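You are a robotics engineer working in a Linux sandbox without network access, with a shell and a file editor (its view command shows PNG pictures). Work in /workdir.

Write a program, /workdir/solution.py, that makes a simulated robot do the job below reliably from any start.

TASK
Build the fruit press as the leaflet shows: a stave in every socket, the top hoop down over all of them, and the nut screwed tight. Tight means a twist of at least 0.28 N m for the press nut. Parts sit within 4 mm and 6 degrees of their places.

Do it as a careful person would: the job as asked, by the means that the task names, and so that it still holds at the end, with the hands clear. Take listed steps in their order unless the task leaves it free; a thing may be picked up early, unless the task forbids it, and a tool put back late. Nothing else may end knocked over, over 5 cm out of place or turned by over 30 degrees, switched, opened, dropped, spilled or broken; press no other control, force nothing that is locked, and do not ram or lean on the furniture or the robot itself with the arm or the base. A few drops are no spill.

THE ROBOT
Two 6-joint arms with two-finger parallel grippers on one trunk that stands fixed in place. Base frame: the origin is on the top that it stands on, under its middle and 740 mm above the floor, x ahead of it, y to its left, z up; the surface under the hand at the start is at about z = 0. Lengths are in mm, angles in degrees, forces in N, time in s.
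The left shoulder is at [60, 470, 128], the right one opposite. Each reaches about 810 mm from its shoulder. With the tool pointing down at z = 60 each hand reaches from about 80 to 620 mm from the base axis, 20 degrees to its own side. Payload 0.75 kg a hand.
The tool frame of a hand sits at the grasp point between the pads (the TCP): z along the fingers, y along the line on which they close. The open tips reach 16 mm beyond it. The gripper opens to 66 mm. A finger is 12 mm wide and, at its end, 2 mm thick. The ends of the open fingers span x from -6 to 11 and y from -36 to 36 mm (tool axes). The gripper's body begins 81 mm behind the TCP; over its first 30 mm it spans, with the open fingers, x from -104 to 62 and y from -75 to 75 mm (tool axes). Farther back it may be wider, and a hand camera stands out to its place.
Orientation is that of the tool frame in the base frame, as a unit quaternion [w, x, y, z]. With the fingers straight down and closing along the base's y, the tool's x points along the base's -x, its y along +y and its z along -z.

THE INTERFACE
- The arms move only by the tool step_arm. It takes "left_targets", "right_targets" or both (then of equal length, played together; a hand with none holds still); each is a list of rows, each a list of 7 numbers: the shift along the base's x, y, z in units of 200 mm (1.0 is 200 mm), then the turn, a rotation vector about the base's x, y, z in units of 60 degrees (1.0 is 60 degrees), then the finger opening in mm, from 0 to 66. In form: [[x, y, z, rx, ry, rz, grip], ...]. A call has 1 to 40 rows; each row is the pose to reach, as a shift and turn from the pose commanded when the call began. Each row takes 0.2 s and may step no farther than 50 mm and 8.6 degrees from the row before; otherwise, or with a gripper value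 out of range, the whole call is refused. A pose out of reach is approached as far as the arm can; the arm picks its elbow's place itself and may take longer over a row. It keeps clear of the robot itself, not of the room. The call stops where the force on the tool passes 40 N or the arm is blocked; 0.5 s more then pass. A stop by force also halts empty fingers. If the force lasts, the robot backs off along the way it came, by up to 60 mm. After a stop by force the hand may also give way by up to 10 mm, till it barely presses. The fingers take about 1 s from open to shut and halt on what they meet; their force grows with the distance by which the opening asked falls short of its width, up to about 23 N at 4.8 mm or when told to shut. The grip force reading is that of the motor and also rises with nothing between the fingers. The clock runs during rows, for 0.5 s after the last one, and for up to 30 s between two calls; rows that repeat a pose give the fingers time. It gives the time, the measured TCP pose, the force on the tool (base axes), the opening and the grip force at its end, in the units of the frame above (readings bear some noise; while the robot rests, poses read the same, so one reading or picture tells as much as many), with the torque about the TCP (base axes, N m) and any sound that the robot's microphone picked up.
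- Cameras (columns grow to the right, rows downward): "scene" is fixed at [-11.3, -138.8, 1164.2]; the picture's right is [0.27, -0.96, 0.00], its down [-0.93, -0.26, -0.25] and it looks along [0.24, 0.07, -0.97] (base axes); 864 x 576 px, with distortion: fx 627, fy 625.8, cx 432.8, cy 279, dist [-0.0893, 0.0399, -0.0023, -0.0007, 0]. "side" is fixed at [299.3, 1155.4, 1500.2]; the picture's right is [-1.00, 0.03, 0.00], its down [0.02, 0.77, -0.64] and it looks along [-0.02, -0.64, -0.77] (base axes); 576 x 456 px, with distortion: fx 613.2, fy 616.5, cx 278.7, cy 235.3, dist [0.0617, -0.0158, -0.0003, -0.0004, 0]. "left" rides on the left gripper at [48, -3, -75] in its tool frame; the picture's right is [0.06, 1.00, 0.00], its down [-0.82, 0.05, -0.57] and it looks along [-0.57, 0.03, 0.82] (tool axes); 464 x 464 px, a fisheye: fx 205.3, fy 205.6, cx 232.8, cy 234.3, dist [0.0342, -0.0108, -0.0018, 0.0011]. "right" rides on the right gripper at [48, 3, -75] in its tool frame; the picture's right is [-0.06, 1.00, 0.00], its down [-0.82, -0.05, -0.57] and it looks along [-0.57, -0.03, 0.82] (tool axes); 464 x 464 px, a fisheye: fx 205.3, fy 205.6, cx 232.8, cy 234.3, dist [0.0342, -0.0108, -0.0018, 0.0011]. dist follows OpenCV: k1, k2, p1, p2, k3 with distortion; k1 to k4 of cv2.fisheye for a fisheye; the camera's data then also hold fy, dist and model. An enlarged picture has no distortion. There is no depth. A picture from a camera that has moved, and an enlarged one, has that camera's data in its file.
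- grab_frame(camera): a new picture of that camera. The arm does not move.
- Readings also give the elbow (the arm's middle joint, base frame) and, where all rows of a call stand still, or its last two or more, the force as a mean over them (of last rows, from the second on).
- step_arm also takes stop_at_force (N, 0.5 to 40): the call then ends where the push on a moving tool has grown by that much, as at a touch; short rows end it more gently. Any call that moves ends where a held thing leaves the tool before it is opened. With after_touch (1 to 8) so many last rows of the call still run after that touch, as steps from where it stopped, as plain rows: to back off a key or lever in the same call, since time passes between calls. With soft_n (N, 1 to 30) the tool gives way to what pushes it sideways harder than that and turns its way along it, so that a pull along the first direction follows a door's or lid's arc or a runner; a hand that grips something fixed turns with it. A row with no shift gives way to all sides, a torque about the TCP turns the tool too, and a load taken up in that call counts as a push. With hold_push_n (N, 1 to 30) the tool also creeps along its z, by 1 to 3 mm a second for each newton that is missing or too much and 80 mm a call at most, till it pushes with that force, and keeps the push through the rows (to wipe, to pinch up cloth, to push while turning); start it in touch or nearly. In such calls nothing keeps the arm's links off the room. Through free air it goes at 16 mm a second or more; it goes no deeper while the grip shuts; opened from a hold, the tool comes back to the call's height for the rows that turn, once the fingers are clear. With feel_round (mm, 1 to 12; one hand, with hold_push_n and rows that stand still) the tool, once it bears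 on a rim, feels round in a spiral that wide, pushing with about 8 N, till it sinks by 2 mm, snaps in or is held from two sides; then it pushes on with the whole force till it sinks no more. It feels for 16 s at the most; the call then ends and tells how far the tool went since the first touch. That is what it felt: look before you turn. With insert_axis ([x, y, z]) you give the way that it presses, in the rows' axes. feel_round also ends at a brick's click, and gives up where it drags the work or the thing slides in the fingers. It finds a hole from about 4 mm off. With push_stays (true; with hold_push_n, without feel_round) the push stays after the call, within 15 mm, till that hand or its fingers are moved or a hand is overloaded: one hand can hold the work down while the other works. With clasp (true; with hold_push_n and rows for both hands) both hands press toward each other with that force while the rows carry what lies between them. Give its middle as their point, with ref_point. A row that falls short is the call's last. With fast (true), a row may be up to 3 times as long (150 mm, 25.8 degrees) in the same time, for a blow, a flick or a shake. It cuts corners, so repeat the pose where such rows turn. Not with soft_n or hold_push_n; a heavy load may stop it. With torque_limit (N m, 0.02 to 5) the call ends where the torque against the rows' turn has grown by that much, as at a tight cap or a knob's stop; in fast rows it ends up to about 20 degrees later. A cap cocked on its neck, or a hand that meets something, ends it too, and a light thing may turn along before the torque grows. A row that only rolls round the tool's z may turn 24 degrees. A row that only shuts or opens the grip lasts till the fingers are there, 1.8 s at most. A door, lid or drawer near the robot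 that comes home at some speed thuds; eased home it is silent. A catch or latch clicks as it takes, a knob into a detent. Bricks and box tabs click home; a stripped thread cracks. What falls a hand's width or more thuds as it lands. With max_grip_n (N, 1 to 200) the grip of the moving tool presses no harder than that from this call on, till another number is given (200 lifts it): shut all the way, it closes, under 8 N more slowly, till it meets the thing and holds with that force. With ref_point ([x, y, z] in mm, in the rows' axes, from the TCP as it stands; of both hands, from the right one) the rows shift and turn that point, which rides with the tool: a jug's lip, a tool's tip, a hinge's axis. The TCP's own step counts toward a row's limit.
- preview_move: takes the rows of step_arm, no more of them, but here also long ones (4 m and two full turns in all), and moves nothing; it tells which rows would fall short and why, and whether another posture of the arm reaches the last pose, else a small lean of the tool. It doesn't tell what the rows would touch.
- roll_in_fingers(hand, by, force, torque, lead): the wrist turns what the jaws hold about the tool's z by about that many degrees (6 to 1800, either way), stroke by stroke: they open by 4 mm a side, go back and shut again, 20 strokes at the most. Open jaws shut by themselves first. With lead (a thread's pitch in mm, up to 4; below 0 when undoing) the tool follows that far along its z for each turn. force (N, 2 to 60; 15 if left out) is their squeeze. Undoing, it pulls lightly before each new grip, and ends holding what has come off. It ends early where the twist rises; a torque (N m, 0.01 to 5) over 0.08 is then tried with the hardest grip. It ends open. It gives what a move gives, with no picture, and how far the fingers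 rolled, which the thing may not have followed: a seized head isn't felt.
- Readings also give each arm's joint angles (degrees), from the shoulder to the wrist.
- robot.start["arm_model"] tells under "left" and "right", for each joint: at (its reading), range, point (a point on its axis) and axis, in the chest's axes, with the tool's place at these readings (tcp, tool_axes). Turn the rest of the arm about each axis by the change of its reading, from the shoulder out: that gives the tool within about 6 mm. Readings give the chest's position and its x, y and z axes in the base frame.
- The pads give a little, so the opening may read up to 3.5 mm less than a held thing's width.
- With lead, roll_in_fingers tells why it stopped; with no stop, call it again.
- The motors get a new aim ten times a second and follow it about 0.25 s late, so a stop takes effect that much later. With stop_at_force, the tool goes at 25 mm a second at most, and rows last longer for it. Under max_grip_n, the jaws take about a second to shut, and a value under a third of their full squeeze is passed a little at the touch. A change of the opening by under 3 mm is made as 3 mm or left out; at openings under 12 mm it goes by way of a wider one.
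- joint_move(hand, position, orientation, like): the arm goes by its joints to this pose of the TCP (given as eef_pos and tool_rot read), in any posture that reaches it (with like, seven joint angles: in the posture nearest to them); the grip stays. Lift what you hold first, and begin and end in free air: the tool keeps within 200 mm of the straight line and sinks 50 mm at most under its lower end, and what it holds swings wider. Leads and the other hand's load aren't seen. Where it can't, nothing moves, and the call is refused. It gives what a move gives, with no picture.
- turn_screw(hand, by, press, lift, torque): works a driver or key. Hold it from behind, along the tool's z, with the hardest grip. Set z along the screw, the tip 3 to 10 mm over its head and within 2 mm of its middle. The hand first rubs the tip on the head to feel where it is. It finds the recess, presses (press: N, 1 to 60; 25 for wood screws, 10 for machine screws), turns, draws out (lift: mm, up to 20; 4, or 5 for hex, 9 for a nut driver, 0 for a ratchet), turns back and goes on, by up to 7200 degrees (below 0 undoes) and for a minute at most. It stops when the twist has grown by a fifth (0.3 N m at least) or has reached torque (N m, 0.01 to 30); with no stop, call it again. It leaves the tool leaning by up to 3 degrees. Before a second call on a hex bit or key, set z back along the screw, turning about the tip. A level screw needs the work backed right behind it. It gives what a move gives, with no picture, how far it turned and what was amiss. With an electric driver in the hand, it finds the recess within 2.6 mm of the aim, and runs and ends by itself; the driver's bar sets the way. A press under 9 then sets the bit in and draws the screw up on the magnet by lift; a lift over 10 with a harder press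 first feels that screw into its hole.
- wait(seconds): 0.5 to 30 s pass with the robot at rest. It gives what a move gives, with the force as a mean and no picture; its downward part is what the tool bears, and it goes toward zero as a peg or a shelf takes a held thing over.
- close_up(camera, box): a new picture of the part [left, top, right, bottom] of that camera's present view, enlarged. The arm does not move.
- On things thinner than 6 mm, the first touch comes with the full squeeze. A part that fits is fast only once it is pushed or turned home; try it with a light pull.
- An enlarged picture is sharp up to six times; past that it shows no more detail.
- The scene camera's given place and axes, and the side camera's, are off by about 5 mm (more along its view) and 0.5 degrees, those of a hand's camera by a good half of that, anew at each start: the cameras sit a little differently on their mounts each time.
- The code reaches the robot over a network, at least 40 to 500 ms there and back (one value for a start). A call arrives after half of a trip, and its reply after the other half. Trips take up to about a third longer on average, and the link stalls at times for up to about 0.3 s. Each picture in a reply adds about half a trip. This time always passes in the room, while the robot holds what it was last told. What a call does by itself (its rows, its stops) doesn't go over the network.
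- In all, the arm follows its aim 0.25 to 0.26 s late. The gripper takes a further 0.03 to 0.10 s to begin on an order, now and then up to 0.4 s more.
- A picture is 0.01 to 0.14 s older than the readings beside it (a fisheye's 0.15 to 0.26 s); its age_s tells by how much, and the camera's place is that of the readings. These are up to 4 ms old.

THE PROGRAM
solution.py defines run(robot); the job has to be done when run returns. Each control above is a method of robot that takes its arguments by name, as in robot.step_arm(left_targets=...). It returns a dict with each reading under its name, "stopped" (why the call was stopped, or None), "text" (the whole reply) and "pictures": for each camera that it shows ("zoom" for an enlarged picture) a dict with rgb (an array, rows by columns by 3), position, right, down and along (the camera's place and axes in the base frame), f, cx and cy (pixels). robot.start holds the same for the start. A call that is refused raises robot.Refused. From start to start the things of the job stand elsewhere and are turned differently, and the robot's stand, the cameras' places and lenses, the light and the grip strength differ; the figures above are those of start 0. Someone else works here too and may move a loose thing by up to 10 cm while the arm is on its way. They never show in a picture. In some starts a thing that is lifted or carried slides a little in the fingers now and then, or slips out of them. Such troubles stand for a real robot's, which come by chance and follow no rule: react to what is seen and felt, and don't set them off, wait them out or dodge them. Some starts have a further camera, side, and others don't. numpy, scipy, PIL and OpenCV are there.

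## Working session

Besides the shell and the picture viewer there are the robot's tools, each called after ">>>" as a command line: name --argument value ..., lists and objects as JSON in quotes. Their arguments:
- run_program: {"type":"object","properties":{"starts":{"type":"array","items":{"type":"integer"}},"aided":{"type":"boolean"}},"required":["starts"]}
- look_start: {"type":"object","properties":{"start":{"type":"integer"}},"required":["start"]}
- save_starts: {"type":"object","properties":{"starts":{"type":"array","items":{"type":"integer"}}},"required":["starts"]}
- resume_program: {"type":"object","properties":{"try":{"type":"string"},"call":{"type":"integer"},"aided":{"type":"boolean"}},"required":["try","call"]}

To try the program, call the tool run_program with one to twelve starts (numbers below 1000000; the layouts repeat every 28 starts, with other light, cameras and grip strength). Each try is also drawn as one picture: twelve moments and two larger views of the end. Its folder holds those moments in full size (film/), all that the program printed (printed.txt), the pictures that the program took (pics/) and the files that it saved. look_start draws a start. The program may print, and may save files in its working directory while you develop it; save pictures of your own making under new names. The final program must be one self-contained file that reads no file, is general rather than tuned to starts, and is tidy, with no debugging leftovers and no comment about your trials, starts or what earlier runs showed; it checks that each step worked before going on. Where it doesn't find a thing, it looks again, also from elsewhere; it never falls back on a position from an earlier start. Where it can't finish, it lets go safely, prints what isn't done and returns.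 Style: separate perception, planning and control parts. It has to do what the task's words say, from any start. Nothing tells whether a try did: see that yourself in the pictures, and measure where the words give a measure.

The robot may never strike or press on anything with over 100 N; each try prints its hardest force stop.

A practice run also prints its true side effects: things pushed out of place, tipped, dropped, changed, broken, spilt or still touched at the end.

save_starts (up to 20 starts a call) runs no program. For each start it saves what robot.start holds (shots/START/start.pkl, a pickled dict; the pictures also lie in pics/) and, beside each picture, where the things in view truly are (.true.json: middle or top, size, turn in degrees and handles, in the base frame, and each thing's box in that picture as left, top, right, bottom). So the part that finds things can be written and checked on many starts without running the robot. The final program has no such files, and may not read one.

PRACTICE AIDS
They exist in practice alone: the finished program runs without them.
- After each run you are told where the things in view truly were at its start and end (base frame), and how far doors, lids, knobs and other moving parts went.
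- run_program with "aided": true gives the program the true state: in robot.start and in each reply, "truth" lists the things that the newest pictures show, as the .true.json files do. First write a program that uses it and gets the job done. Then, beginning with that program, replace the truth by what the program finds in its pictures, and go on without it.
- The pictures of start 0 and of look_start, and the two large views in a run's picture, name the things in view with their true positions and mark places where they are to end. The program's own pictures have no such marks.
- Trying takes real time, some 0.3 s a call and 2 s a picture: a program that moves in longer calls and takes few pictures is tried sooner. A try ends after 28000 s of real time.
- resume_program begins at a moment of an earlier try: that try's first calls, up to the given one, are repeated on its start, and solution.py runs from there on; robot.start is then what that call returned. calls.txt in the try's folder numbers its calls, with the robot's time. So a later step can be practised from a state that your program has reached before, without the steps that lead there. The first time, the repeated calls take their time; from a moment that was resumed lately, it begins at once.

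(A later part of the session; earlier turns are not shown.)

```bash
cd /workdir; cat src/40_camera.py src/44_rummage.py
```

```text
# =============================================================================
# Perception: pictures and the fit of a shape to their edges
# =============================================================================

def camera_view(robot, camera):
    """A new picture of a camera."""
    return View(robot.grab_frame(camera=camera)["pictures"][camera],
                lambda box: robot.close_up(camera=camera, box=box)["pictures"]["zoom"])


class View:
    """A picture with its lens and the pose of its camera (x right, y down, z ahead).

    zoom, if given, takes a box of the picture and gives an enlarged picture of it.
    """

    def __init__(self, picture, zoom=None):
        u, _, vt = np.linalg.svd(np.stack([picture["right"], picture["down"], picture["along"]], 1))
        self.camera = self.given = pose(picture["position"], u @ vt)
        self.image = np.asarray(picture["rgb"], np.float32)
        self.size = np.array(self.image.shape[1::-1])
        self.focal = np.array([picture["f"], picture.get("fy", picture["f"])])
        self.centre = np.array([picture["cx"], picture["cy"]])
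        self.lens, self.distortion = picture.get("model"), picture.get("dist")
        self.zoom, self.screens, self.fields = zoom, [], {}

    @property
    def eye(self):
        return self.camera[:3, 3]

    def table(self):
        return table_colour(self)

    def pixels(self, points):
        local = (np.asarray(points, float) - self.eye) @ self.camera[:3, :3]
        if self.lens == "fisheye":
            off = norm(local[..., :2]) + 1e-9
            angle = np.arctan2(off, local[..., 2]).clip(0, 1.7)
            bent = angle * np.polyval(np.r_[self.distortion[::-1], 1.0], angle ** 2)
            flat = local[..., :2] * (bent / off)[..., None]
        else:
            flat = local[..., :2] / np.maximum(local[..., 2:], 1e-3)
            if self.lens == "radial":
                k1, k2, p1, p2, k3 = self.distortion
                x, y = flat[..., 0], flat[..., 1]
                r2 = np.minimum(x * x + y * y, 2.0)
                gain = 1 + r2 * (k1 + r2 * (k2 + r2 * k3))
                flat = np.stack([x * gain + 2 * p1 * x * y + p2 * (r2 + 2 * x * x),
                                 y * gain + 2 * p2 * x * y + p1 * (r2 + 2 * y * y)], -1)
        return flat * self.focal + self.centre

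    def rays(self, pixels):
        """Directions of pixels in the camera's frame, for a lens without distortion."""
        flat = (np.asarray(pixels, float) - self.centre) / self.focal
        return unit(np.concatenate([flat, np.ones_like(flat[..., :1])], -1))

    def shows(self, pixels, margin=3):
        inside = (pixels > margin).all(-1) & (pixels < self.size - 1 - margin).all(-1)
        if self.lens == "fisheye":
            inside &= norm(pixels - self.centre) < self.size[0] / 2 - 4 - margin
        return inside

    def sample(self, pixels, image=None):
        flat = np.asarray(pixels, np.float32).clip(-1e4, 1e4)
        count = flat.size // 2
        grid = np.resize(flat, (count // 512 + 1, 512, 2))
        values = cv2.remap(self.image if image is None else image, grid, None, cv2.INTER_LINEAR, borderMode=cv2.BORDER_REPLICATE)
        return values.reshape(-1, *values.shape[2:])[:count].reshape(flat.shape[:-1] + values.shape[2:])

    def hidden(self, points, others=(), grow=1.5):
        """Which points lie behind the gripper or behind other (shape, pose) pairs."""
        hidden = np.zeros(len(points), bool)
        for shape, T in [*self.screens, *others]:
            back = inverse(T)
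            hidden |= shape.hides(carry(back, points), carry(back, self.eye), grow)
        return hidden

    def box_round(self, points):
        """The box of the picture's own shape that holds the points."""
        pixels = self.pixels(points)
        low, high = np.maximum(pixels.min(0) - 8, 0), np.minimum(pixels.max(0) + 8, self.size)
        half = self.size / 2 * np.clip(((high - low) / self.size).max(), 1 / 6, 0.8)
        middle = np.clip((low + high) / 2, half, self.size - half)
        return [int(v) for v in np.r_[middle - half, middle + half]]

    def closer(self, points):
        """A new view, enlarged on the points."""
        close = View(self.zoom(self.box_round(points)))
        close.camera, close.screens, close.table = self.camera @ inverse(self.given) @ close.given, self.screens, self.table
        return close

    def scale_at(self, point):
        """Pixels to the mm."""
        across = unit(np.cross(point - self.eye, self.camera[:3, 1]))
        return float(norm(self.pixels(point + across) - self.pixels(point)))


def visible_edges(view, shape, T, others=()):
    """The shape's edge samples that show in the view, with their pixels and normals there."""
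    eye = carry(inverse(T), view.eye)
    edges = shape.edges_from(eye)
    edges = edges[~shape.hides(edges[:, 0], eye, -0.25)]
    points = carry(T, edges[:, 0])
    pixels = view.pixels(points)
    along = view.pixels(carry(T, edges[:, 0] + 0.1 * edges[:, 1])) - pixels
    normals = unit(along[:, ::-1] * [1, -1])
    darker = view.pixels(carry(T, edges[:, 0] + 0.1 * edges[:, 2])) - pixels
    normals[(darker * normals).sum(1) < 0] *= -1
    keep = view.shows(pixels) & ~view.hidden(points, others)
    return edges[keep], pixels[keep], normals[keep]


def contrast(change, brightness):
    """How strongly a change of colour shows; hue counts more than shade."""
    shade = change.mean(-1, keepdims=True)
    return np.sqrt(shade[..., 0] ** 2 + 1.5 * ((change - shade) ** 2).sum(-1)) / (brightness + 25)


def edge_peaks(view, pixels, normals, signed, reach):
    """Places and strengths of the edges that are met along the normals."""
    offsets = np.arange(-reach - 1, reach + 1.01, 0.5)
    line = pixels[:, None] + normals[:, None] * offsets[None, :, None]
    aside = (normals[:, ::-1] * [1, -1])[:, None]
    profile = sum(view.sample(line + k * aside) for k in (-1, 0, 1)) / 3
    change = 2 * np.gradient(profile, axis=1)
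    brightness = profile.mean((1, 2))[:, None]
    strength = np.where(signed[:, None], -change[..., 0] / (brightness + 25), contrast(change, brightness))
    before, here, after = strength[:, :-2], strength[:, 1:-1], strength[:, 2:]
    peak = (here >= before) & (here > after) & (here > 0.02)
    places = offsets[1:-1] + 0.25 * (before - after) / np.minimum(before - 2 * here + after, -1e-9)
    return np.where(peak, places, 0), np.where(peak, np.minimum(here, 0.4), 0)


class Fit:
    """A shape's pose, the share of its edges that agree, and the information on a step about the pivot."""

    def __init__(self, T, support=0.0, count=0, information=np.zeros((6, 6))):
        self.pose, self.support, self.count, self.information = T, support, count, information


def fit_shape(view, shape, start, spread, reach, others=(), pivot=None, expected=None):
    """Moves the shape until its edges lie on those of the picture.

    spread gives the likely step (three turns, three shifts) from the expected
    pose, reach how many pixels off the start may be.
    """
    expected = start if expected is None else expected
    pivot = expected[:3, 3] if pivot is None else pivot
    prior = np.diag(1 / np.square(spread))
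    step = step_between(expected, start, pivot)
    reaches = [reach]
    while reaches[-1] > 2.5:
        reaches.append(max(2.0, 0.5 * reaches[-1]))
    for reach in reaches + [2.0]:
        edges, pixels, normals = visible_edges(view, shape, nudged(expected, step, pivot), others)
        if len(edges) < 12:
            return Fit(start)
        places, strengths = edge_peaks(view, pixels, normals, edges[:, 2].any(1), np.ceil(reach))

        def offsets(trial):
            return ((view.pixels(carry(nudged(expected, trial, pivot), edges[:, 0])) - pixels) * normals).sum(1)

        slopes = np.stack([offsets(step + d * 0.01) * 100 for d in np.eye(6)], 1)
        change, rows = np.zeros(6), np.arange(len(edges))
        for width in reach * np.array([0.8, 0.6, 0.45, 0.35]):
            misses = places - (slopes @ change)[:, None]
            best = (np.sqrt(strengths) * np.exp(-0.5 * (misses / (1.4 * width)) ** 2)).argmax(1)
            miss, strength = misses[rows, best], strengths[rows, best]
            weights = np.minimum(strength / 0.08, 1) / (1 + (miss / width) ** 2) ** 2 / max(1.0, width / 2) ** 2
            information = slopes.T @ (slopes * weights[:, None])
            change += np.linalg.solve(information + prior, slopes.T @ (weights * miss) - prior @ (step + change))
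        step = step + change
    agree = (np.abs(miss) < 1.0) & (strength > 0.025)
    return Fit(nudged(expected, step, pivot), agree.mean(), int(agree.sum()), information)
# =============================================================================
# Perception: finding a thing that has fallen
# =============================================================================

RUMMAGE_REACH, RUMMAGE_CELL = 175.0, 2.5


def laid_flat(view, centre):
    """The table round the centre, as a camera in the view's place would show it looking straight down.

    What is screened off is left black.
    """
    x, y, height = view.eye
    grid = table_grid(*[(value - RUMMAGE_REACH, value + RUMMAGE_REACH) for value in centre[:2]], RUMMAGE_CELL)[::-1]
    smooth = cv2.GaussianBlur(view.image, (0, 0), 0.35 * RUMMAGE_CELL * view.scale_at(centre))
    pixels = view.pixels(grid)
    seen = view.shows(pixels, 0) & ~view.hidden(grid.reshape(-1, 3)).reshape(grid.shape[:2])
    return View(dict(rgb=view.sample(pixels, smooth) * seen[..., None], position=view.eye, right=(1, 0, 0), down=(0, -1, 0), along=-UP,
                     f=height / RUMMAGE_CELL, cx=(x - grid[0, 0, 0]) / RUMMAGE_CELL, cy=(grid[0, 0, 1] - y) / RUMMAGE_CELL))


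def strange_edges(view, known):
    """The edge fields of a picture, with the edges of the known (shape, pose) pairs struck out."""
    struck = np.zeros((BINS, *view.size[::-1]), np.uint8)
    for pair in known:
        _, pixels, normals = visible_edges(view, *pair, [other for other in known if other is not pair])
        x, y = pixels.round().astype(int).T
        struck[direction_bins(normals), y, x] = 1
    struck = np.array([cv2.dilate(layer, np.ones((3, 3))) for layer in struck | np.roll(struck, 1, 0) | np.roll(struck, -1, 0)])
    return np.minimum(edge_fields(view.image), np.where(struck, np.float32(0.3), np.float32(1)))


def rests(kind):
    return [np.eye(3), UPSIDE_DOWN, *(ON_ITS_SIDES if kind.period else ())]


def settled(kind, T, eye):
    """The pose flat on the table that looks most like T from the eye."""
    ups = [R[2] * sign for R in rests(kind) for sign in (1, -1)]
    up = max((T[:3, :3] @ up for up in ups), key=lambda up: up[2])
    middle = kind.middle(T)
    T = nudged(T, np.r_[unit(np.cross(up, UP)) * np.degrees(np.arccos(min(up[2], 1))), 0, 0, 0], middle)
    return shifted(T, (middle - eye) * carry(T, kind.shape.corners)[:, 2].min() / (eye - middle)[2])


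def attitudes(kind, count):
    """Random rotations of a thing, each with a height for its lowest point.  Many are nearly level, as things come to rest."""
    rng = np.random.default_rng(0)
    for i, R in zip(range(count), itertools.cycle(rests(kind))):
        if i % 3:
            yield Rotation.random(random_state=rng).as_matrix(), rng.choice([0, 0, 25, 50, 90, 140])
        else:
            yield about_z(rng.uniform(0, 360)) @ turn(rng.normal(size=3) * 5) @ R, rng.choice([0, 0, 40, 145])


def rummage(view, kind, centre, known):
    """Likely poses of a thing that lies near the centre, any way up and on anything, the likeliest first.

    Its outline in each of many attitudes is shifted over the picture.
    """
    plan, rim = laid_flat(view, centre), int(1.6 * kind.shape.bounds[1] / RUMMAGE_CELL) + 4
    layers = np.r_[strange_edges(plan, known), [likeness(plan.image, view.table, kind.colour)]].astype(np.float32)
    layers[:, cv2.erode(plan.image[..., 0], np.ones((5, 5))) == 0] = 0.15
    layers = np.pad(layers, ((0, 0), (rim, rim), (rim, rim)), constant_values=0.15)
    middle, (columns, rows) = kind.shape.bounds[0], plan.size

    def gathered(cells):
        corners = rim + cells[:, :2].clip(-rim, rim)
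        return sum(layers[layer, y:y + rows, x:x + columns] for (x, y), layer in zip(corners, cells[:, 2])) / len(cells)

    found = []
    for R, floor in attitudes(kind, 4500 if kind.period else 1800):
        height = floor - ((kind.shape.corners - middle) @ R[2]).min()
        point = plan.eye + (centre - plan.eye) * (1 - height / plan.eye[2])
        T, origin = pose(point - R @ middle, R), plan.pixels(point)
        _, pixels, normals = visible_edges(plan, kind.shape, T)
        if height > 0.6 * plan.eye[2] or len(pixels) < 12:
            continue
        outline = np.unique(np.c_[(pixels - origin).round(), direction_bins(normals)].astype(int), axis=0)
        inside = np.c_[(plan.pixels(carry(T, kind.shape.core)) - origin).round(), np.full(len(kind.shape.core), BINS)].astype(int)
        scores = gathered(thinned(outline, 48)) * np.sqrt(gathered(thinned(inside, 12))) * len(outline) ** 0.15
        _, score, _, cell = cv2.minMaxLoc(scores)
        ray = plan.camera[:3, :3] @ plan.rays(cell)
        swivel = np.degrees(np.cross(unit(point - plan.eye), ray))
        found.append((score, nudged(T, np.r_[swivel, plan.eye + ray * (height - plan.eye[2]) / ray[2] - point], point)))
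    return [T for _, T in sorted(found, key=lambda entry: -entry[0])]


def distinct(kind, poses, count):
    """The first poses that differ in attitude."""
    def is_like(A, B):
        x, _, z = np.diag(A[:3, :3].T @ B[:3, :3])
        return (abs(z) if len(kind.flips) > 1 else z) > 0.97 and (abs(x) > 0.93 or not kind.period)

    kept = []
    for T in poses:
        if len(kept) < count and not any(is_like(T, U) for U in kept):
            kept.append(T)
    return kept


def scored(view, kind, poses, depth, known):
    """(score, pose) pairs, the best first, for the fits from some poses and from those on the table that look like them."""
    level = distinct(kind, [settled(kind, T, view.eye) for T in poses], 4)
    fits = [(1.0, measure(view, kind.shape, T, kind.spread(T, 1, 4, 4, 3), known, kind.middle(T))) for T in level]
    fits += [(0.95, measure(view, kind.shape, T, (4, 4, 4, 4, 4, depth), known, kind.middle(T))) for T in poses]
    return sorted(((odds * fit.support * colour_match(view, kind, fit.pose) ** 0.25 * min(1, fit.count / 100), fit.pose)
                   for odds, fit in fits), key=lambda pair: -pair[0])


def suspects(view, kind, centre, known, starts=()):
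    """For each place near the centre where a thing may lie, its (score, pose) pairs; the best place first."""
    centre, places = centre * (1, 1, 0), []
    for T in [*starts, *rummage(view.closer(centre + circle(1.2 * RUMMAGE_REACH, 0)), kind, centre, known)[:300]]:
        ray = unit(kind.middle(T) - view.eye)
        poses = next((poses for way, poses in places if norm(way - ray) * norm(centre - view.eye) < 23), None)
        if poses is None:
            places.append((ray, [T]))
        else:
            poses.append(T)
    findings = []
    for _, poses in places[:len(starts) + 4]:
        poses = distinct(kind, poses, 10)
        close = view.closer(np.concatenate([carry(T, kind.shape.frame(15)) for T in poses[:4]]))
        findings.append(scored(close, kind, poses, 10, known))
    return sorted((pairs for pairs in findings if pairs[0][0] > 0.35), key=lambda pairs: -pairs[0][0])
```

```bash
cd /workdir; cat src/42_search.py; cat dev/hooks.py; cat dev/go.sh dev/brief.sh dev/sum.sh dev/st.py
```

```text
# =============================================================================
# Perception: finding things
# =============================================================================

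BINS = 8
SEEN, SURE = 0.5, 0.75


def edge_fields(image):
    """For each of a few directions of an edge's normal, how near each pixel is to such an edge."""
    image = cv2.GaussianBlur(image, (0, 0), 0.6)
    dx, dy = cv2.Sobel(image, -1, 1, 0) / 8, cv2.Sobel(image, -1, 0, 1) / 8
    brightness = cv2.blur(image.mean(2), (7, 7))
    ways = [(float(np.cos(a)), float(np.sin(a))) for a in np.arange(BINS) * np.pi / BINS]
    strengths = [contrast(dx * x + dy * y, brightness) for x, y in ways]
    strongest = np.max(strengths, axis=0)
    fields = []
    for (x, y), strength in zip(np.round(ways).astype(int), strengths):
        across = np.zeros((3, 3), np.uint8)
        across[1, 1] = across[1 + y, 1 + x] = across[1 - y, 1 - x] = 1
        crest = (strength >= cv2.dilate(strength, across)) & (strength > 0.94 * strongest)
        marks = (np.clip((strength - 0.012) / 0.06, 0, 1) * crest).astype(np.float32)
        fields.append(cv2.GaussianBlur(cv2.dilate(marks, np.ones((3, 3))), (0, 0), 0.9))
    return np.array(fields)


def direction_bins(normals):
    return np.round(np.arctan2(normals[..., 1], normals[..., 0]) / np.pi * BINS).astype(int) % BINS


def agreement(view, shrink, points, normals):
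    """Mean nearness to an edge of the shrunk picture, for each row of points."""
    level = max(0, round(2 * np.log2(shrink)))
    size = np.round(view.size / 2 ** (level / 2)).astype(int)
    if level not in view.fields:
        view.fields[level] = edge_fields(cv2.resize(view.image, size, interpolation=cv2.INTER_AREA))
    pixels = view.pixels(points)
    x, y = np.moveaxis(((pixels + 0.5) * size / view.size).astype(int).clip(0, size - 1), -1, 0)
    return np.where(view.shows(pixels, 0), view.fields[level][direction_bins(normals), y, x], 0.25).mean(-1)


def home_in(view, shape, start, spread, others=(), pivot=None):
    """The pose within about twice the spread (three turns, three shifts) whose edges agree best."""
    rng = np.random.default_rng(0)
    pivot = start[:3, 3] if pivot is None else pivot
    edges, _, normals = visible_edges(view, shape, start, others)
    if len(edges) < 12:
        return start, 0.0
    points, normals = carry(start, thinned(edges[:, 0], 160)) - pivot, thinned(normals, 160)
    middle = points.mean(0) + pivot
    lever = np.radians(norm(points).mean())
    spread, scale = np.asarray(spread, float), view.scale_at(middle)
    steps = np.r_[np.zeros((1, 6)), rng.normal(size=(2500, 6)) * spread]
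    blur = max(spread[3:].max() / 3, 1.5 / scale)
    while True:
        for _ in range(2):
            turns = Rotation.from_rotvec(steps[:, :3], degrees=True).as_matrix()
            moved = points @ turns.transpose(0, 2, 1) + (pivot + steps[:, 3:])[:, None]
            scores = agreement(view, blur * scale / 1.5, moved, normals)
            order = np.argsort(0.004 * ((steps / spread) ** 2).sum(1) - scores)[:40]
            best, score = steps[order[0]], scores[order[0]]
            jitter = rng.normal(size=(40, 16, 6)) * np.minimum(spread / 2, 0.5 * blur / np.r_[[lever] * 3, 1, 1, 1])
            jitter[:, :, 3:] += rng.normal(size=(40, 16, 1)) * np.minimum(spread[3:] / 2, 1.5 * blur) * unit(middle - view.eye)
            jitter[:, 0] = 0
            steps = (steps[order][:, None] + jitter).reshape(-1, 6)
        if blur * scale < 3.2:
            return nudged(start, best, pivot), score
        blur /= 2


def measure(view, shape, start, spread, others=(), pivot=None):
    """Finds the shape near the start pose and fits it closely."""
    near, _ = home_in(view, shape, start, spread, others, pivot)
    return fit_shape(view, shape, near, spread, 4, others, pivot, expected=start)


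def table_grid(x_range, y_range, step):
    x, y = np.meshgrid(np.arange(*x_range, step), np.arange(*y_range, step))
    return np.stack([x, y, 0.0 * x], -1)


def table_colour(view):
    """The usual colour of the table top in this picture."""
    pixels = view.pixels(table_grid((0, 600), (-600, 600), 12))
    colours = view.sample(pixels[view.shows(pixels)])
    warmth = np.log((colours[:, 0] + 6) / (colours[:, 2] + 6))
    colours = colours[warmth <= np.median(warmth)]
    return np.median(colours[colours.sum(1) >= np.percentile(colours.sum(1), 30)], axis=0)


def likeness(colours, table, ranges):
    """From 0 to 1: how well colours fall into ranges of warmth, greenness and lightness."""
    red, green, blue = np.moveaxis(np.log((colours + 6) / (table + 6)), -1, 0)
    features = red - blue, green - (red + blue) / 2, (red + green + blue) / 3
    outside = sum((np.maximum(np.maximum(low - value, value - high), 0) / slack) ** 2
                  for value, (low, high), slack in zip(features, ranges, (0.12, 0.04, 0.2)))
    return np.exp(-0.5 * outside)


def colour_match(view, kind, T):
    points = carry(T, kind.faces if is_upright(T) else kind.shape.core)
    pixels = view.pixels(points)
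    seen = view.shows(pixels) & ~view.hidden(points)
    return float(np.where(seen, likeness(view.sample(pixels), view.table, kind.colour), 0.3).mean())


def conviction(view, kind, fit):
    """From 0 to 1: how well both edges and colour speak for a fit."""
    return fit.support * np.sqrt(colour_match(view, kind, fit.pose))


def sweep(view, kind, area):
    """Likely poses of a thing that stands on the table within the area's x and y ranges, the likeliest first.

    The picture is laid flat at the heights of the thing's upper edges and faces,
    where trying every place is a matter of shifting it.
    """
    edges = kind.shape.edges[np.abs(kind.shape.edges[:, 1, 2]) < 0.1]
    for eye in circle(400, 1000, 4):
        edges = edges[~kind.shape.hides(edges[:, 0], eye, -0.25)]
    edges = thinned(edges, 80)
    size = norm(edges[:, 0, :2]).max()
    step = float(np.clip(size / 25, 2.0, 8))
    rim = int(size / step) + 2
    grid = table_grid(*[(low - rim * step, high + rim * step) for low, high in area], step)
    rows, columns = np.array(grid.shape[:2]) - 2 * rim
    smooth = cv2.GaussianBlur(view.image, (0, 0), 0.35 * step * view.scale_at(grid.mean((0, 1))))

    @functools.cache
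    def laid(level):
        pixels = view.pixels(grid + UP * 10 * level)
        return view.sample(pixels, smooth), view.shows(pixels)

    @functools.cache
    def fields(level):
        return np.where(laid(level)[1], edge_fields(laid(level)[0]), np.float32(0.25))

    @functools.cache
    def colour(level):
        return np.where(laid(level)[1], likeness(laid(level)[0], view.table, kind.colour), 0.3).astype(np.float32)

    def gathered(points, layer):
        total = np.zeros((rows, columns), np.float32)
        for i, (x, y, level) in enumerate(np.round(points / (step, step, 10)).astype(int)):
            total += layer(i, level)[rim + y:rim + y + rows, rim + x:rim + x + columns]
        return total / len(points)

    best, yaws = np.zeros((2, rows, columns), np.float32)
    for yaw in np.arange(*kind.yaws, np.degrees(2.5 * step / size)):
        R = about_z(yaw)
        bins = direction_bins(np.cross(edges[:, 1] @ R.T, UP))
        scores = (gathered(edges[:, 0] @ R.T, lambda i, level: fields(level)[bins[i]])
                  * np.sqrt(gathered(kind.faces @ R.T, lambda i, level: colour(level))))
        yaws[scores > best] = yaw
        best = np.maximum(best, scores)
    while best.max() > 0.12:
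        row, column = np.unravel_index(best.argmax(), best.shape)
        yield upright(*grid[rim + row, rim + column], yaws[row, column])
        cv2.circle(best, (int(column), int(row)), rim // 2, 0, -1)


def candidates(view, kind, area, possible=lambda T: True):
    """Possible poses at which the picture may show such a thing on the table, the surest first."""
    poses = itertools.islice(filter(possible, itertools.islice(sweep(view, kind, area), 40)), 5)
    side = max(3.0, kind.shape.bounds[1] / 25)
    fits = [measure(view, kind.shape, T, (0.4, 0.4, 3, side, side, 3)) for T in poses]
    scores = [conviction(view, kind, fit) for fit in fits]
    return [fits[i].pose for i in np.argsort(scores)[::-1] if scores[i] > 0.15]


def misplacement(view, shoulders):
    """What has to be done to the given pose of a fixed camera for the arms' feet to show where they stand."""
    fit = measure(view, foot_plates(shoulders), np.eye(4), (0.1, 0.1, 0.5, 10, 10, 8))
    return inverse(fit.pose) if fit.support > 0.4 else np.eye(4)


def fit_press(view, start, spread, yaws, others=()):
    """Fits the press by its round rims first, and then by its sockets and feet at the best of these yaws."""
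    def worth(T):
        edges, _, normals = visible_edges(view, PRESS.shape, T, others)
        return agreement(view, 1.5, carry(T, edges[:, 0]), normals) + 0.05 * colour_match(view, FEET, T) if len(edges) else 0

    pivot = carry(start, (0, 0, 60))
    T = measure(view, RIMS, start, (*spread[:2], 0.01, *spread[3:]), others, pivot).pose
    T = max((T @ upright(0, 0, 0, yaw) for yaw in yaws), key=worth)
    return measure(view, PRESS.shape, T, (0.7, 0.7, 1, 1.5, 1.5, 3), others, pivot)


def seek_press(view, T, others):
    """Fits the press when the camera may be some centimetres and degrees off."""
    places = itertools.islice(sweep(view, PRESS, [(value - 70, value + 70) for value in T[:2, 3]]), 1)
    starts = [T] + [upright(*U[:2, 3], 0, yaw_of(T)) for U in places]
    return max((fit_press(view, start, (3, 3, 0, 8, 8, 10), np.arange(-14, 15, 1.5), others) for start in starts),
               key=lambda fit: fit.support)


def confirm(view, kind, start, others=(), side=2.3):
    """The pose near the start at which an enlarged picture shows the thing, or None."""
    close = view.closer(carry(start, kind.shape.frame(10)))
    if kind is PRESS:
        fit = fit_press(close, start, kind.spread(start, 0.6, 2, 2, 6), np.arange(-90, 90, 1.5))
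    else:
        fit = measure(close, kind.shape, start, kind.spread(start, 0.6, 2, side, 6), others)
    return fit.pose if fit.count > 40 and fit.support > 0.55 and conviction(close, kind, fit) > 0.35 else None
import pickle, time, traceback, copy, io
np.set_printoptions(precision=1,suppress=True,linewidth=200)
LOG=[]; OUT=open('log.txt','w'); STATE=dict(calls=0,clock=0,b=None,quiet=0); MOVES=[]
def note(*a): print(*a,file=OUT,flush=True)
_G=globals()
_NAMES={id(k.shape):n for n,k in list(_G.items()) if isinstance(k,Kind) and n!='FEET'}; _NAMES[id(RIMS)]='RIMS'
def keep(name,view,**k):
    if not hasattr(view,'raw'): view.raw=cv2.imencode('.png',view.image.astype(np.uint8),[cv2.IMWRITE_PNG_COMPRESSION,1])[1]
    LOG.append(dict(name=name,png=view.raw,camera=view.camera.copy(),focal=view.focal,centre=view.centre,lens=view.lens,distortion=view.distortion,call=STATE['calls'],**k))
_measure=measure
def measure(view,shape,start,spread,others=(),pivot=None,**k):
    f=_measure(view,shape,start,spread,others,pivot,**k)
    if not STATE['quiet']:
        n=_NAMES.get(id(shape),'other'); px=visible_edges(view,shape,f.pose,others)[1]
        keep(n,view,pose=f.pose,start=start,spread=spread,px=px,support=f.support,pivot=pivot,others=[(_NAMES[id(s)],T) for s,T in others if id(s) in _NAMES],screens=[T for s,T in view.screens],width=STATE.get('width'))
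        note('    #%d %s %.2f n%d'%(len(LOG)-1,n,f.support,f.count),step_between(start,f.pose,start[:3,3] if pivot is None else pivot))
    return f
_candidates=candidates
def candidates(view,kind,*a,**k):
    STATE['quiet']+=1; t=time.process_time()
    try: r=_candidates(view,kind,*a,**k)
    finally: STATE['quiet']-=1
    keep('search '+kind.name,view); note('   #%d candidates %s'%(len(LOG)-1,kind.name),[tuple(np.r_[T[:2,3],yaw_of(T)].round().astype(int).tolist()) for T in r],'%.1fs'%(time.process_time()-t)); return r
_suspects=suspects
def _kn(known): return [(_NAMES[id(s)],T) for s,T in known if id(s) in _NAMES]
_scored=scored
def scored(view,kind,poses,depth,known):
    STATE['quiet']+=1
    try: r=_scored(view,kind,poses,depth,known)
    finally: STATE['quiet']-=1
    keep('scored '+kind.name,view,pose=r[0][1],support=r[0][0],px=visible_edges(view,kind.shape,r[0][1],known)[1],poses=poses,known=_kn(known),table=view.table)
    note('    #%d scored'%(len(LOG)-1),[(round(s,2),kind.middle(T).round().astype(int).tolist(),round(lean_of(T))) for s,T in r[:3]]); return r
_rummage=rummage
def rummage(view,kind,centre,known):
    r=_rummage(view,kind,centre,known); keep('rummage '+kind.name,view,px=visible_edges(view,kind.shape,r[0])[1],centre_=centre,known=_kn(known),table=view.table); return r
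def suspects(view,kind,centre,known,starts=()):
    t=time.process_time(); n=len(LOG); r=_suspects(view,kind,centre,known,starts)
    note('   #%d suspects %s at %s'%(n,kind.name,centre),[(round(float(p[0][0]),2),kind.middle(p[0][1]).round().astype(int).tolist(),round(lean_of(p[0][1]))) for p in r],'%.1fs'%(time.process_time()-t)); return r
_second=Finder.second_look
def second_look(self,kind,pairs,eye):
    s,T=_second(self,kind,pairs,eye); note('   #%d SECOND %s %.2f'%(len(LOG)-1,kind.name,s),'' if T is None else 'at %s lean %.0f'%(kind.middle(T),lean_of(T))); return s,T
Finder.second_look=second_look
class Spy:
    def __init__(s,r): s.r=r; s.start=r.start; s.Refused=r.Refused
    def __getattr__(s,n):
        def f(**k):
            STATE['calls']+=1; r=getattr(s.r,n)(**k); STATE['clock']=r.get('clock') or STATE['clock']
            if r.get('stopped') or 'sound' in r.get('text','') or 'out of reach' in r.get('text',''): note('    !',n,r.get('stopped'),'|',r['text'].split('chest axes')[-1][40:400].replace('\n',' '),r.get('sound'))
            return r
        return f
def where(arm):
    w=STATE['b'].world; T=arm.load_pose if arm.load else arm.tool; P=np.eye(4) if w.press.pose is None else w.press.pose
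    return '%s %s lean %.1f w%.1f c%d t%.0f'%(arm.hand[0],carry(inverse(P),T[:3,3]),lean_of(T if arm.load else T@pose((0,0,0),FINGERS_DOWN)),arm.width,STATE['calls'],STATE['clock'])
def spy(cls,name):
    g=getattr(cls,name); static=isinstance(cls.__dict__[name],staticmethod)
    def f(*a,**k):
        c=STATE['calls']; arm=next(x for x in a if isinstance(x,Arm))
        if name=='look': STATE['width']=arm.width; return g(*a,**k)
        r=g(*a,**k); extra=''
        if name in('trim','slide'): extra=step_between(arm.tool,a[1],carry(arm.tool,a[2] if name=='trim' else PAD))
        if name=='stroke': extra='twist %.2f'%STATE.pop('twist',0)
        if name=='see_load': extra=step_between(arm.grasp.tool,inverse(arm.in_hand),carry(arm.grasp.tool,PAD))
        if name=='see_nut': extra=np.r_[a[2].pose[:3,3],yaw_of(a[2].pose)]
        note('  %s%s %s +%d'%(name,'' if r is None else '=%s'%r,where(arm),STATE['calls']-c),extra); return r
    setattr(cls,name,staticmethod(f) if static else f)
for _n in('trim','slide','grip','look'): spy(Arm,_n)
spy(Rig,'go'); spy(Rig,'see_load'); spy(Handler,'peck'); spy(Builder,'stroke'); spy(Builder,'see_nut')
_roll=Arm.roll
def roll(self,*a,**k):
    r=_roll(self,*a,**k); STATE['twist']=max(STATE.get('twist',0),self.twist); return r
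Arm.roll=roll
_follow=Arm.follow
def follow(self,path,*a,**k):
    q,u=self.q.copy(),self.command.copy(); r=_follow(self,path,*a,**k); MOVES.append((self.hand,len(path),k.get('free',True),q,u,path[-1],self.q.copy(),self.command.copy(),self.play.copy(),STATE['clock'])); return r
Arm.follow=follow
_next=next_move
def next_move(world,seat):
    t=time.process_time(); m=_next(world,seat)
    if isinstance(m,Shove): note('SHOVE %s %s cost %.1f from %s by %s (%.1fs)'%(seat.kind.name,m.arm.hand,m.cost,m.thing.pose[:3,3],m.shift,time.process_time()-t)); return m
    if isinstance(m,Swap): note('SWAP %s %s pinch %d cost %.1f (%.1fs)'%(seat.kind.name,m.arm.hand,PINCHES[seat.kind].index(m.grasp),m.cost,time.process_time()-t)); return m
    note('MOVE %s %s grasp %d cost %.1f drop %g %s from %s to %s (%.1fs)'%(seat.kind.name,m.arm.hand,(GRASPS[seat.kind]+[None]*(100-len(GRASPS[seat.kind]))+PINCHES[seat.kind]).index(m.grasp),m.cost,m.leave.drop,'' if m.seat is seat else 'RELAY',m.thing.pose[:3,3],carry(inverse(world.press.pose),m.seat.pose[:3,3]),time.process_time()-t)); return m
_misfit=Seat.misfit
def misfit(self,T):
    r=_misfit(self,T); note('  MISFIT %s %.2f'%(self.kind.name,r),step_between(np.eye(4),inverse(self.pose)@T,np.zeros(3))); return r
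Seat.misfit=misfit
_place=World.place
def place(self,thing,T):
    if thing.pose is None: note('  FOUND %s %s yaw %.0f lean %.0f'%(thing.kind.name,T[:3,3],yaw_of(T),lean_of(T)))
    return _place(self,thing,T)
World.place=place
def _setback(self,*a):
    Exception.__init__(self,*a); st=[f.name for f in traceback.extract_stack()[:-1] if f.name not in('f','<lambda>')]
    if 'column' not in st and not ('best_overlook' in st and 'leaning' in st): note('SETBACK',*a,'c%d'%STATE['calls'],'/'.join(st[-5:]))
Setback.__init__=_setback
def _registry():
    r={n:k for n,k in _G.items() if isinstance(k,(Kind,type)) and getattr(k,'__module__',None)==Kind.__module__}
    r.update({'%s/%d'%(k.name,i):g for k,gs in GRASPS.items() for i,g in enumerate(gs+PINCHES[k])}); return r
def dump(obj,path,robot):
    ids={id(v):n for n,v in _registry().items()}; ids[id(robot)]='robot'
    class P(pickle.Pickler):
        def persistent_id(s,o): return ids.get(id(o))
    with open(path,'wb') as f: P(f).dump(obj)
def checkpoint(b):
    note('CHECKPOINT call %d'%STATE['calls']); dump((b,STATE['calls']),'state_%d.pkl'%STATE['calls'],b.robot)
def restore(robot,path):
    reg=_registry(); reg['robot']=robot
    class U(pickle.Unpickler):
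        def persistent_load(s,n): return reg[n]
    b,STATE['calls']=U(open(path,'rb')).load(); STATE['b']=b; return b
def _slim(self):
    d=dict(self.__dict__); d['image']=np.zeros((2,2,3),np.float32); d['fields']={}; d['zoom']=None; d.pop('raw',None); return d
View.__getstate__=_slim
def _slim_arm(self):
    d=dict(self.__dict__); d['reply']={k:v for k,v in d['reply'].items() if k!='pictures'}; return d
Arm.__getstate__=_slim_arm
def _checked(name):
    g=getattr(Builder,name)
    def f(self,*a):
        try: checkpoint(self)
        except Exception as e: note('no checkpoint',repr(e))
        return g(self,*a)
    setattr(Builder,name,f)
_checked('advance'); _checked('tighten')
_init=Builder.__init__
def init(self,robot): STATE['b']=self; _init(self,robot)
Builder.__init__=init
_run=run
def run(robot):
    robot=Spy(robot)
    try: _G.get('experiment',_run)(robot)
    except Exception: traceback.print_exc(file=OUT); print(traceback.format_exc(limit=-3))
    finally:
        note('END calls %d clock %.0f cpu %.0f'%(STATE['calls'],STATE['clock'],time.process_time())); pickle.dump(LOG,open('log.pkl','wb')); pickle.dump(MOVES,open('moves.pkl','wb'))
class Enough(Exception): pass
CFG=dict(restore=None,fills=99,p=0,seed=0,per=1,kinds=None,share=(0.1,0.95))
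_fill=Builder.fill
def fill(self,seat):
    if CFG['fills']<=0: raise Enough()
    _fill(self,seat); CFG['fills']-=1
Builder.fill=fill
_follow2=Arm.follow
def follow(self,path,*a,**k):
    if self.load and len(path)>12 and CFG['p'] and getattr(self.load,'drops',0)<CFG['per'] and (not CFG['kinds'] or self.load.kind.name in CFG['kinds']):
        rng=np.random.default_rng(CFG['seed']*100000+STATE['calls'])
        if rng.random()<CFG['p']:
            n=max(2,int(len(path)*rng.uniform(*CFG['share']))); self.load.drops=getattr(self.load,'drops',0)+1
            _follow2(self,path[:n],free=False,rest=0); self.opening=min(66,self.width+8); note('INJECT drop',self.load.kind.name,where(self),self.load_pose[:3,3])
            _follow2(self,path[n:n+3] or path[-1:],free=False,rest=0); raise Setback('injected drop')
    return _follow2(self,path,*a,**k)
Arm.follow=follow
def resumed(robot):
    b=restore(robot,'/workdir/runs/'+CFG['restore']) if CFG['restore'] else Builder(robot)
    if 'prepare' in _G: prepare(b)
    try: b.build()
    except Setback as s: print('Stopped',s)
    except Enough: pass
    b.withdraw(); print(b.undone())
experiment=resumed
#!/bin/bash
echo "CFG.update($1)" > /workdir/dev/e_x.py; [ -n "$2" ] && echo -e "$2" >> /workdir/dev/e_x.py
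cd /workdir && python3 dev/build.py dev/hooks.py dev/e_x.py && echo built
#!/bin/bash
grep -v '^  slide\|^  grip\|^  trim\|^  go \|^    #\|see_load\|^  stroke\|see_nut' /workdir/runs/$(printf %03d $1)_start${2:-*}/log.txt | tr -s ' ' | cut -c1-190
#!/bin/bash
for d in "$@"; do for r in /workdir/runs/$(printf %03d $d)_*; do echo "== $r"; grep -n 'SETBACK\|SHOVE\|RELAY\|END\|Error\|    !' $r/log.txt | grep -v 'torque' | cut -c1-200; 
awk '/^MOVE/{if(l)print l; l=NR":"$0; sub(/ from.*to /," ",l); sub(/\([0-9.]*s\)/,"",l); n=0} /peck=False/{l=l" x"} /peck=True/{l=l" ok"} /MISFIT/{s=$0; sub(/.*[a-z] /,"",s); l=l" | "s} END{print l}' $r/log.txt | tr -s ' ' | cut -c1-170; done; done
import sys,os,pickle,time; sys.path.insert(0,'/workdir/dev')
import lib; from lib import *
np.set_printoptions(precision=1,suppress=True,linewidth=200)
def state(path):
    G=vars(lib); reg={n:k for n,k in G.items() if isinstance(k,(Kind,type))}; reg['robot']=None
    reg.update({'%s/%d'%(k.name,i):g for k,gs in GRASPS.items() for i,g in enumerate(gs+PINCHES[k])})
    class U(pickle.Unpickler):
        def persistent_load(s,n): return reg[n]
    return U(open('/workdir/runs/'+path,'rb')).load()[0]
def gname(k,g): return (GRASPS[k]+[None]*(100-len(GRASPS[k]))+PINCHES[k]).index(g)
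```

```bash
cd /workdir; ls runs | tail -8; dev/brief.sh 23 | tail -120
```

```text
018_start22
019_start22
020_start22
021_start29
021_start31
021_start32
022_start31
023_start32
CHECKPOINT call 40
MOVE strainer disc left grasp 4 cost 5.2 drop 12 from [476. -3.1 0. ] to [-0. -0. 40.] (1.8s)
INJECT drop strainer disc l [163.3 21.7 155.7] lean 1.3 w25.5 c51 t114 [479.9 1.4 155.7]
SETBACK injected drop c52 insert/hover/travel/go/follow
CHECKPOINT call 65
 #12 suspects strainer disc at [452.3 -16.5 199.7] [(0.89, [474, -3, 3], 0)] 9.1s
 #16 SECOND strainer disc 0.87 at [481.5 0.3 7.6] lean 0
MOVE strainer disc right grasp 3 cost 5.8 drop 60 from [481.4 0.3 0.1] to [-0. -0. 40.] (1.6s)
 peck=True r [ -0.4 0. 181.2] lean 1.4 w27.4 c97 t192 +7 
 MISFIT strainer disc 0.58 [ 0.2 -0. 60. -2. -1.2 1.9]
CHECKPOINT call 101
MOVE lower hoop left grasp 3 cost 5.2 drop 5 from [475.7 365.7 0. ] to [-0. -0. 62.] (2.2s)
INJECT drop lower hoop l [128.7 188.9 208.8] lean 3.8 w2.2 c112 t230 [445.2 168.6 208.8]
SETBACK injected drop c113 insert/hover/travel/go/follow
CHECKPOINT call 125
 #34 suspects lower hoop at [400.6 82. 219.5] [(0.9, [464, 147, 22], 167)] 8.2s
 #38 SECOND lower hoop 0.88 at [469.8 147.2 31.2] lean 167
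MOVE lower hoop left grasp 3 cost 6.4 drop 5 from [467.7 146.7 21.4] to [-0. -0. 62.] (3.2s)
 peck=True l [-0.6 0.7 62.1] lean 0.5 w3.1 c150 t297 +2 
 MISFIT lower hoop 0.40 [ 0.1 -0.1 15. 1. 1.3 -0.6]
CHECKPOINT call 154
MOVE stave left grasp 10 cost 4.7 drop 2.5 from [467.5 125.6 6. ] to [ 17.8 -54.8 40. ] (1.3s)
INJECT drop stave l [ 55.6 -16.7 137.6] lean 1.4 w26.9 c166 t325 [372.2 -37. 137.6]
SETBACK injected drop c167 insert/hover/travel/go/follow
CHECKPOINT call 179
 #58 suspects stave at [337.7 -74.7 194.9] [(0.51, [294, -42, 100], 7), (0.51, [321, -50, 71], 8), (0.43, [295, -47, 61], 8)] 15.0s
 #66 suspects stave at [294.3 -41.7 100.1] [(0.65, [299, -37, 71], 116), (0.47, [280, -27, 74], 145)] 15.9s
 #70 SECOND stave 0.65 at [299. -36.9 71.3] lean 116
 #73 suspects stave at [321.5 -49.8 70.9] [(0.53, [291, -41, 97], 79), (0.52, [274, -24, 51], 20), (0.44, [315, -60, 53], 26)] 17.6s
 #77 SECOND stave 0.53 at [291.4 -40.7 97.1] lean 79
 #80 suspects stave at [295.3 -46.9 60.8] [(0.68, [298, -36, 68], 64), (0.46, [329, -46, 53], 27)] 14.0s
 #84 SECOND stave 0.68 at [298.5 -35.8 68.5] lean 64
 #85 candidates stave [(261, 143, 176), (245, 227, 14), (492, -320, -5), (492, -340, 22)] 1.2s
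 #86 suspects stave at [260.8 143.3 0. ] [(0.77, [338, 145, 53], 0), (0.67, [293, 151, 55], 180), (0.37, [285, -35, 72], 136)] 20.7s
 #94 suspects stave at [338.2 145.3 53.2] [(0.79, [429, 130, 60], 2), (0.69, [360, 252, 48], 153), (0.66, [369, 149, 148], 86), (0.57, [460, 249, 41], 37)] 16.3s
 #98 SECOND stave 0.69 at [359.9 252.2 48. ] lean 153
 #101 suspects stave at [293. 150.8 54.5] [(0.7, [370, 141, 72], 18), (0.68, [367, 239, 49], 34), (0.63, [408, 124, 44], 114), (0.6, [418, 245, 47], 49)] 15.6s
 #105 SECOND stave 0.70 at [369.5 141.2 71.6] lean 18
 #108 suspects stave at [285.2 -34.7 72.4] [(0.82, [298, -37, 67], 64), (0.65, [273, -24, 71], 30)] 16.8s
 #112 SECOND stave 0.82 at [298.5 -36.6 66.7] lean 64
MOVE stave right grasp 6 cost 4.8 drop 0 from [285.7 148.3 6. ] to [ 17.8 -54.8 40. ] (5.6s)
INJECT drop stave r [ -9.2 109.6 244.3] lean 10.0 w8.7 c262 t570 [307.3 89.3 244.3]
SETBACK injected drop c263 insert/hover/travel/go/follow
CHECKPOINT call 276
 #127 suspects stave at [318.3 22.3 302.4] [(0.99, [332, 169, 15], 90), (0.91, [346, 144, 53], 178), (0.43, [299, -43, 104], 10), (0.41, [311, 137, 57], 170)] 21.7s
 #136 SECOND stave 0.88 at [320.8 166.3 45.7] lean 89
MOVE stave left grasp 167 cost 5.7 drop 0 RELAY from [338.2 218.4 45. ] to [ 49.1 438. 14. ] (10.9s)
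CHECKPOINT call 307
MOVE stave left grasp 7 cost 5.7 drop 0 RELAY from [365.3 418.5 13.8] to [-57.6 0. 40. ] (6.6s)
 peck=False l [-52.6 -0.1 67.8] lean 0.5 w10.1 c329 t715 +7 
 peck=False l [-49.5 2.6 59.7] lean 1.0 w9.0 c339 t726 +7 
 peck=False l [-57.4 -1.5 62.6] lean 0.7 w8.7 c349 t737 +7 
 peck=False l [-55.7 -7.2 64.3] lean 1.0 w8.7 c359 t747 +7 
SETBACK the stave has slid in the fingers c367 persist/advance/leave/insert/stance_as_held
 peck=True l [-17.4 171.4 15.2] lean 0.3 w8.7 c378 t774 +4 
SETBACK the stave is not seen where it should be c383 persist/free_hands/put_down/leave/locate
 #172 suspects stave at [298.5 -36.6 66.7] [(0.87, [292, -36, 62], 70), (0.72, [288, -36, 71], 111), (0.39, [288, -40, 145], 24)] 16.5s
 #179 SECOND stave 0.91 at [298.3 -35.7 73.3] lean 71
CHECKPOINT call 405
 #180 suspects stave at [300.2 150.3 59.3] [(0.89, [380, 141, 54], 7), (0.57, [280, 134, 142], 98), (0.56, [326, 250, 51], 7), (0.49, [318, 147, 58], 91), (0.48, [249, 221, 188], 161)] 19.6s
 #189 suspects stave at [379.6 140.5 54.4] [(0.69, [385, 244, 34], 137), (0.63, [336, 151, 78], 63), (0.5, [304, 156, 94], 33), (0.37, [298, 160, 35], 18)] 17.3s
Traceback (most recent call last):
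 File "solution.py", line 2625, in run
 try: _G.get('experiment',_run)(robot)
 ~~~~~~~~~~~~~~~~~~~~~~~~~^^^^^^^
 File "solution.py", line 2649, in resumed
 try: b.build()
 ~~~~~~~^^
 File "solution.py", line 2470, in build
 self.fill(hardest(self.world, seats))
 ~~~~~~~~~^^^^^^^^^^^^^^^^^^^^^^^^^^^^
 File "solution.py", line 2634, in fill
 _fill(self,seat); CFG['fills']-=1
 ~~~~~^^^^^^^^^^^
 File "solution.py", line 2412, in fill
 if not self.persist(lambda: self.advance(seat), lambda: self.world.filled(seat), 14):
 ~~~~~~~~~~~~^^^^^^^^^^^^^^^^^^^^^^^^^^^^^^^^^^^^^^^^^^^^^^^^^^^^^^^^^^^^^^^^^
 File "solution.py", line 2399, in persist
 action()
 ~~~~~~^^
 File "solution.py", line 2412, in <lambda>
 if not self.persist(lambda: self.advance(seat), lambda: self.world.filled(seat), 14):
 ~~~~~~~~~~~~^^^^^^
 File "solution.py", line 2616, in f
 return g(self,*a)
 File "solution.py", line 2374, in advance
 self.find(world.missing(seat.kind, *((RACK, EMPTY_RACK) if seat.kind is STAVE else ())))
 ~~~~~~~~~^^^^^^^^^^^^^^^^^^^^^^^^^^^^^^^^^^^^^^^^^^^^^^^^^^^^^^^^^^^^^^^^^^^^^^^^^^^^^^^
 File "solution.py", line 2134, in find
 self.trace(thing)
 ~~~~~~~~~~^^^^^^^
 File "solution.py", line 2126, in trace
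 score, T = max((score, T), self.second_look(thing.kind, pairs, view.eye), key=lambda pair: pair[0])
 ~~~~~~~~~~~~~~~~^^^^^^^^^^^^^^^^^^^^^^^^^^^^^
 File "solution.py", line 2536, in second_look
 s,T=_second(self,kind,pairs,eye); note(' #%d SECOND %s %.2f'%(len(LOG)-1,kind.name,s),'' if T is None else 'at %s lean %.0f'%(kind.middle(T),lean_of(T))); return s,T
 ~~~~~~~^^^^^^^^^^^^^^^^^^^^^
 File "solution.py", line 2117, in second_look
 return found if found[0] > SURE else best([found, *itertools.chain(*suspects(view, kind, middle, known))])
 ~~~~^^^^^^^^^^^^^^^^^^^^^^^^^^^^^^^^^^^^^^^^^^^^^^^^^^^^^^^^^^^^^^^^^
 File "solution.py", line 2110, in best
 return max((pair for pair in pairs if self.world.could_lie(kind, pair[1])), key=lambda pair: pair[0], default=(0, None))
 File "solution.py", line 2110, in <genexpr>
 return max((pair for pair in pairs if self.world.could_lie(kind, pair[1])), key=lambda pair: pair[0], default=(0, None))
 ~~~~~~~~~~~~~~~~~~~~^^^^^^^^^^^^^^^
 File "solution.py", line 1467, in could_lie
 points, core, obstacles = carry(T, part_skin(kind)), carry(T, kind.shape.core), self.obstacles()
 ~~~~~^^^^^^^^^^^^^^^^^^^^
 File "solution.py", line 88, in carry
 return np.asarray(points, float) @ T[:3, :3].T + T[:3, 3]
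 ~^^^^^^^^
TypeError: 'NoneType' object is not subscriptable
END calls 423 clock 849 cpu 353
```

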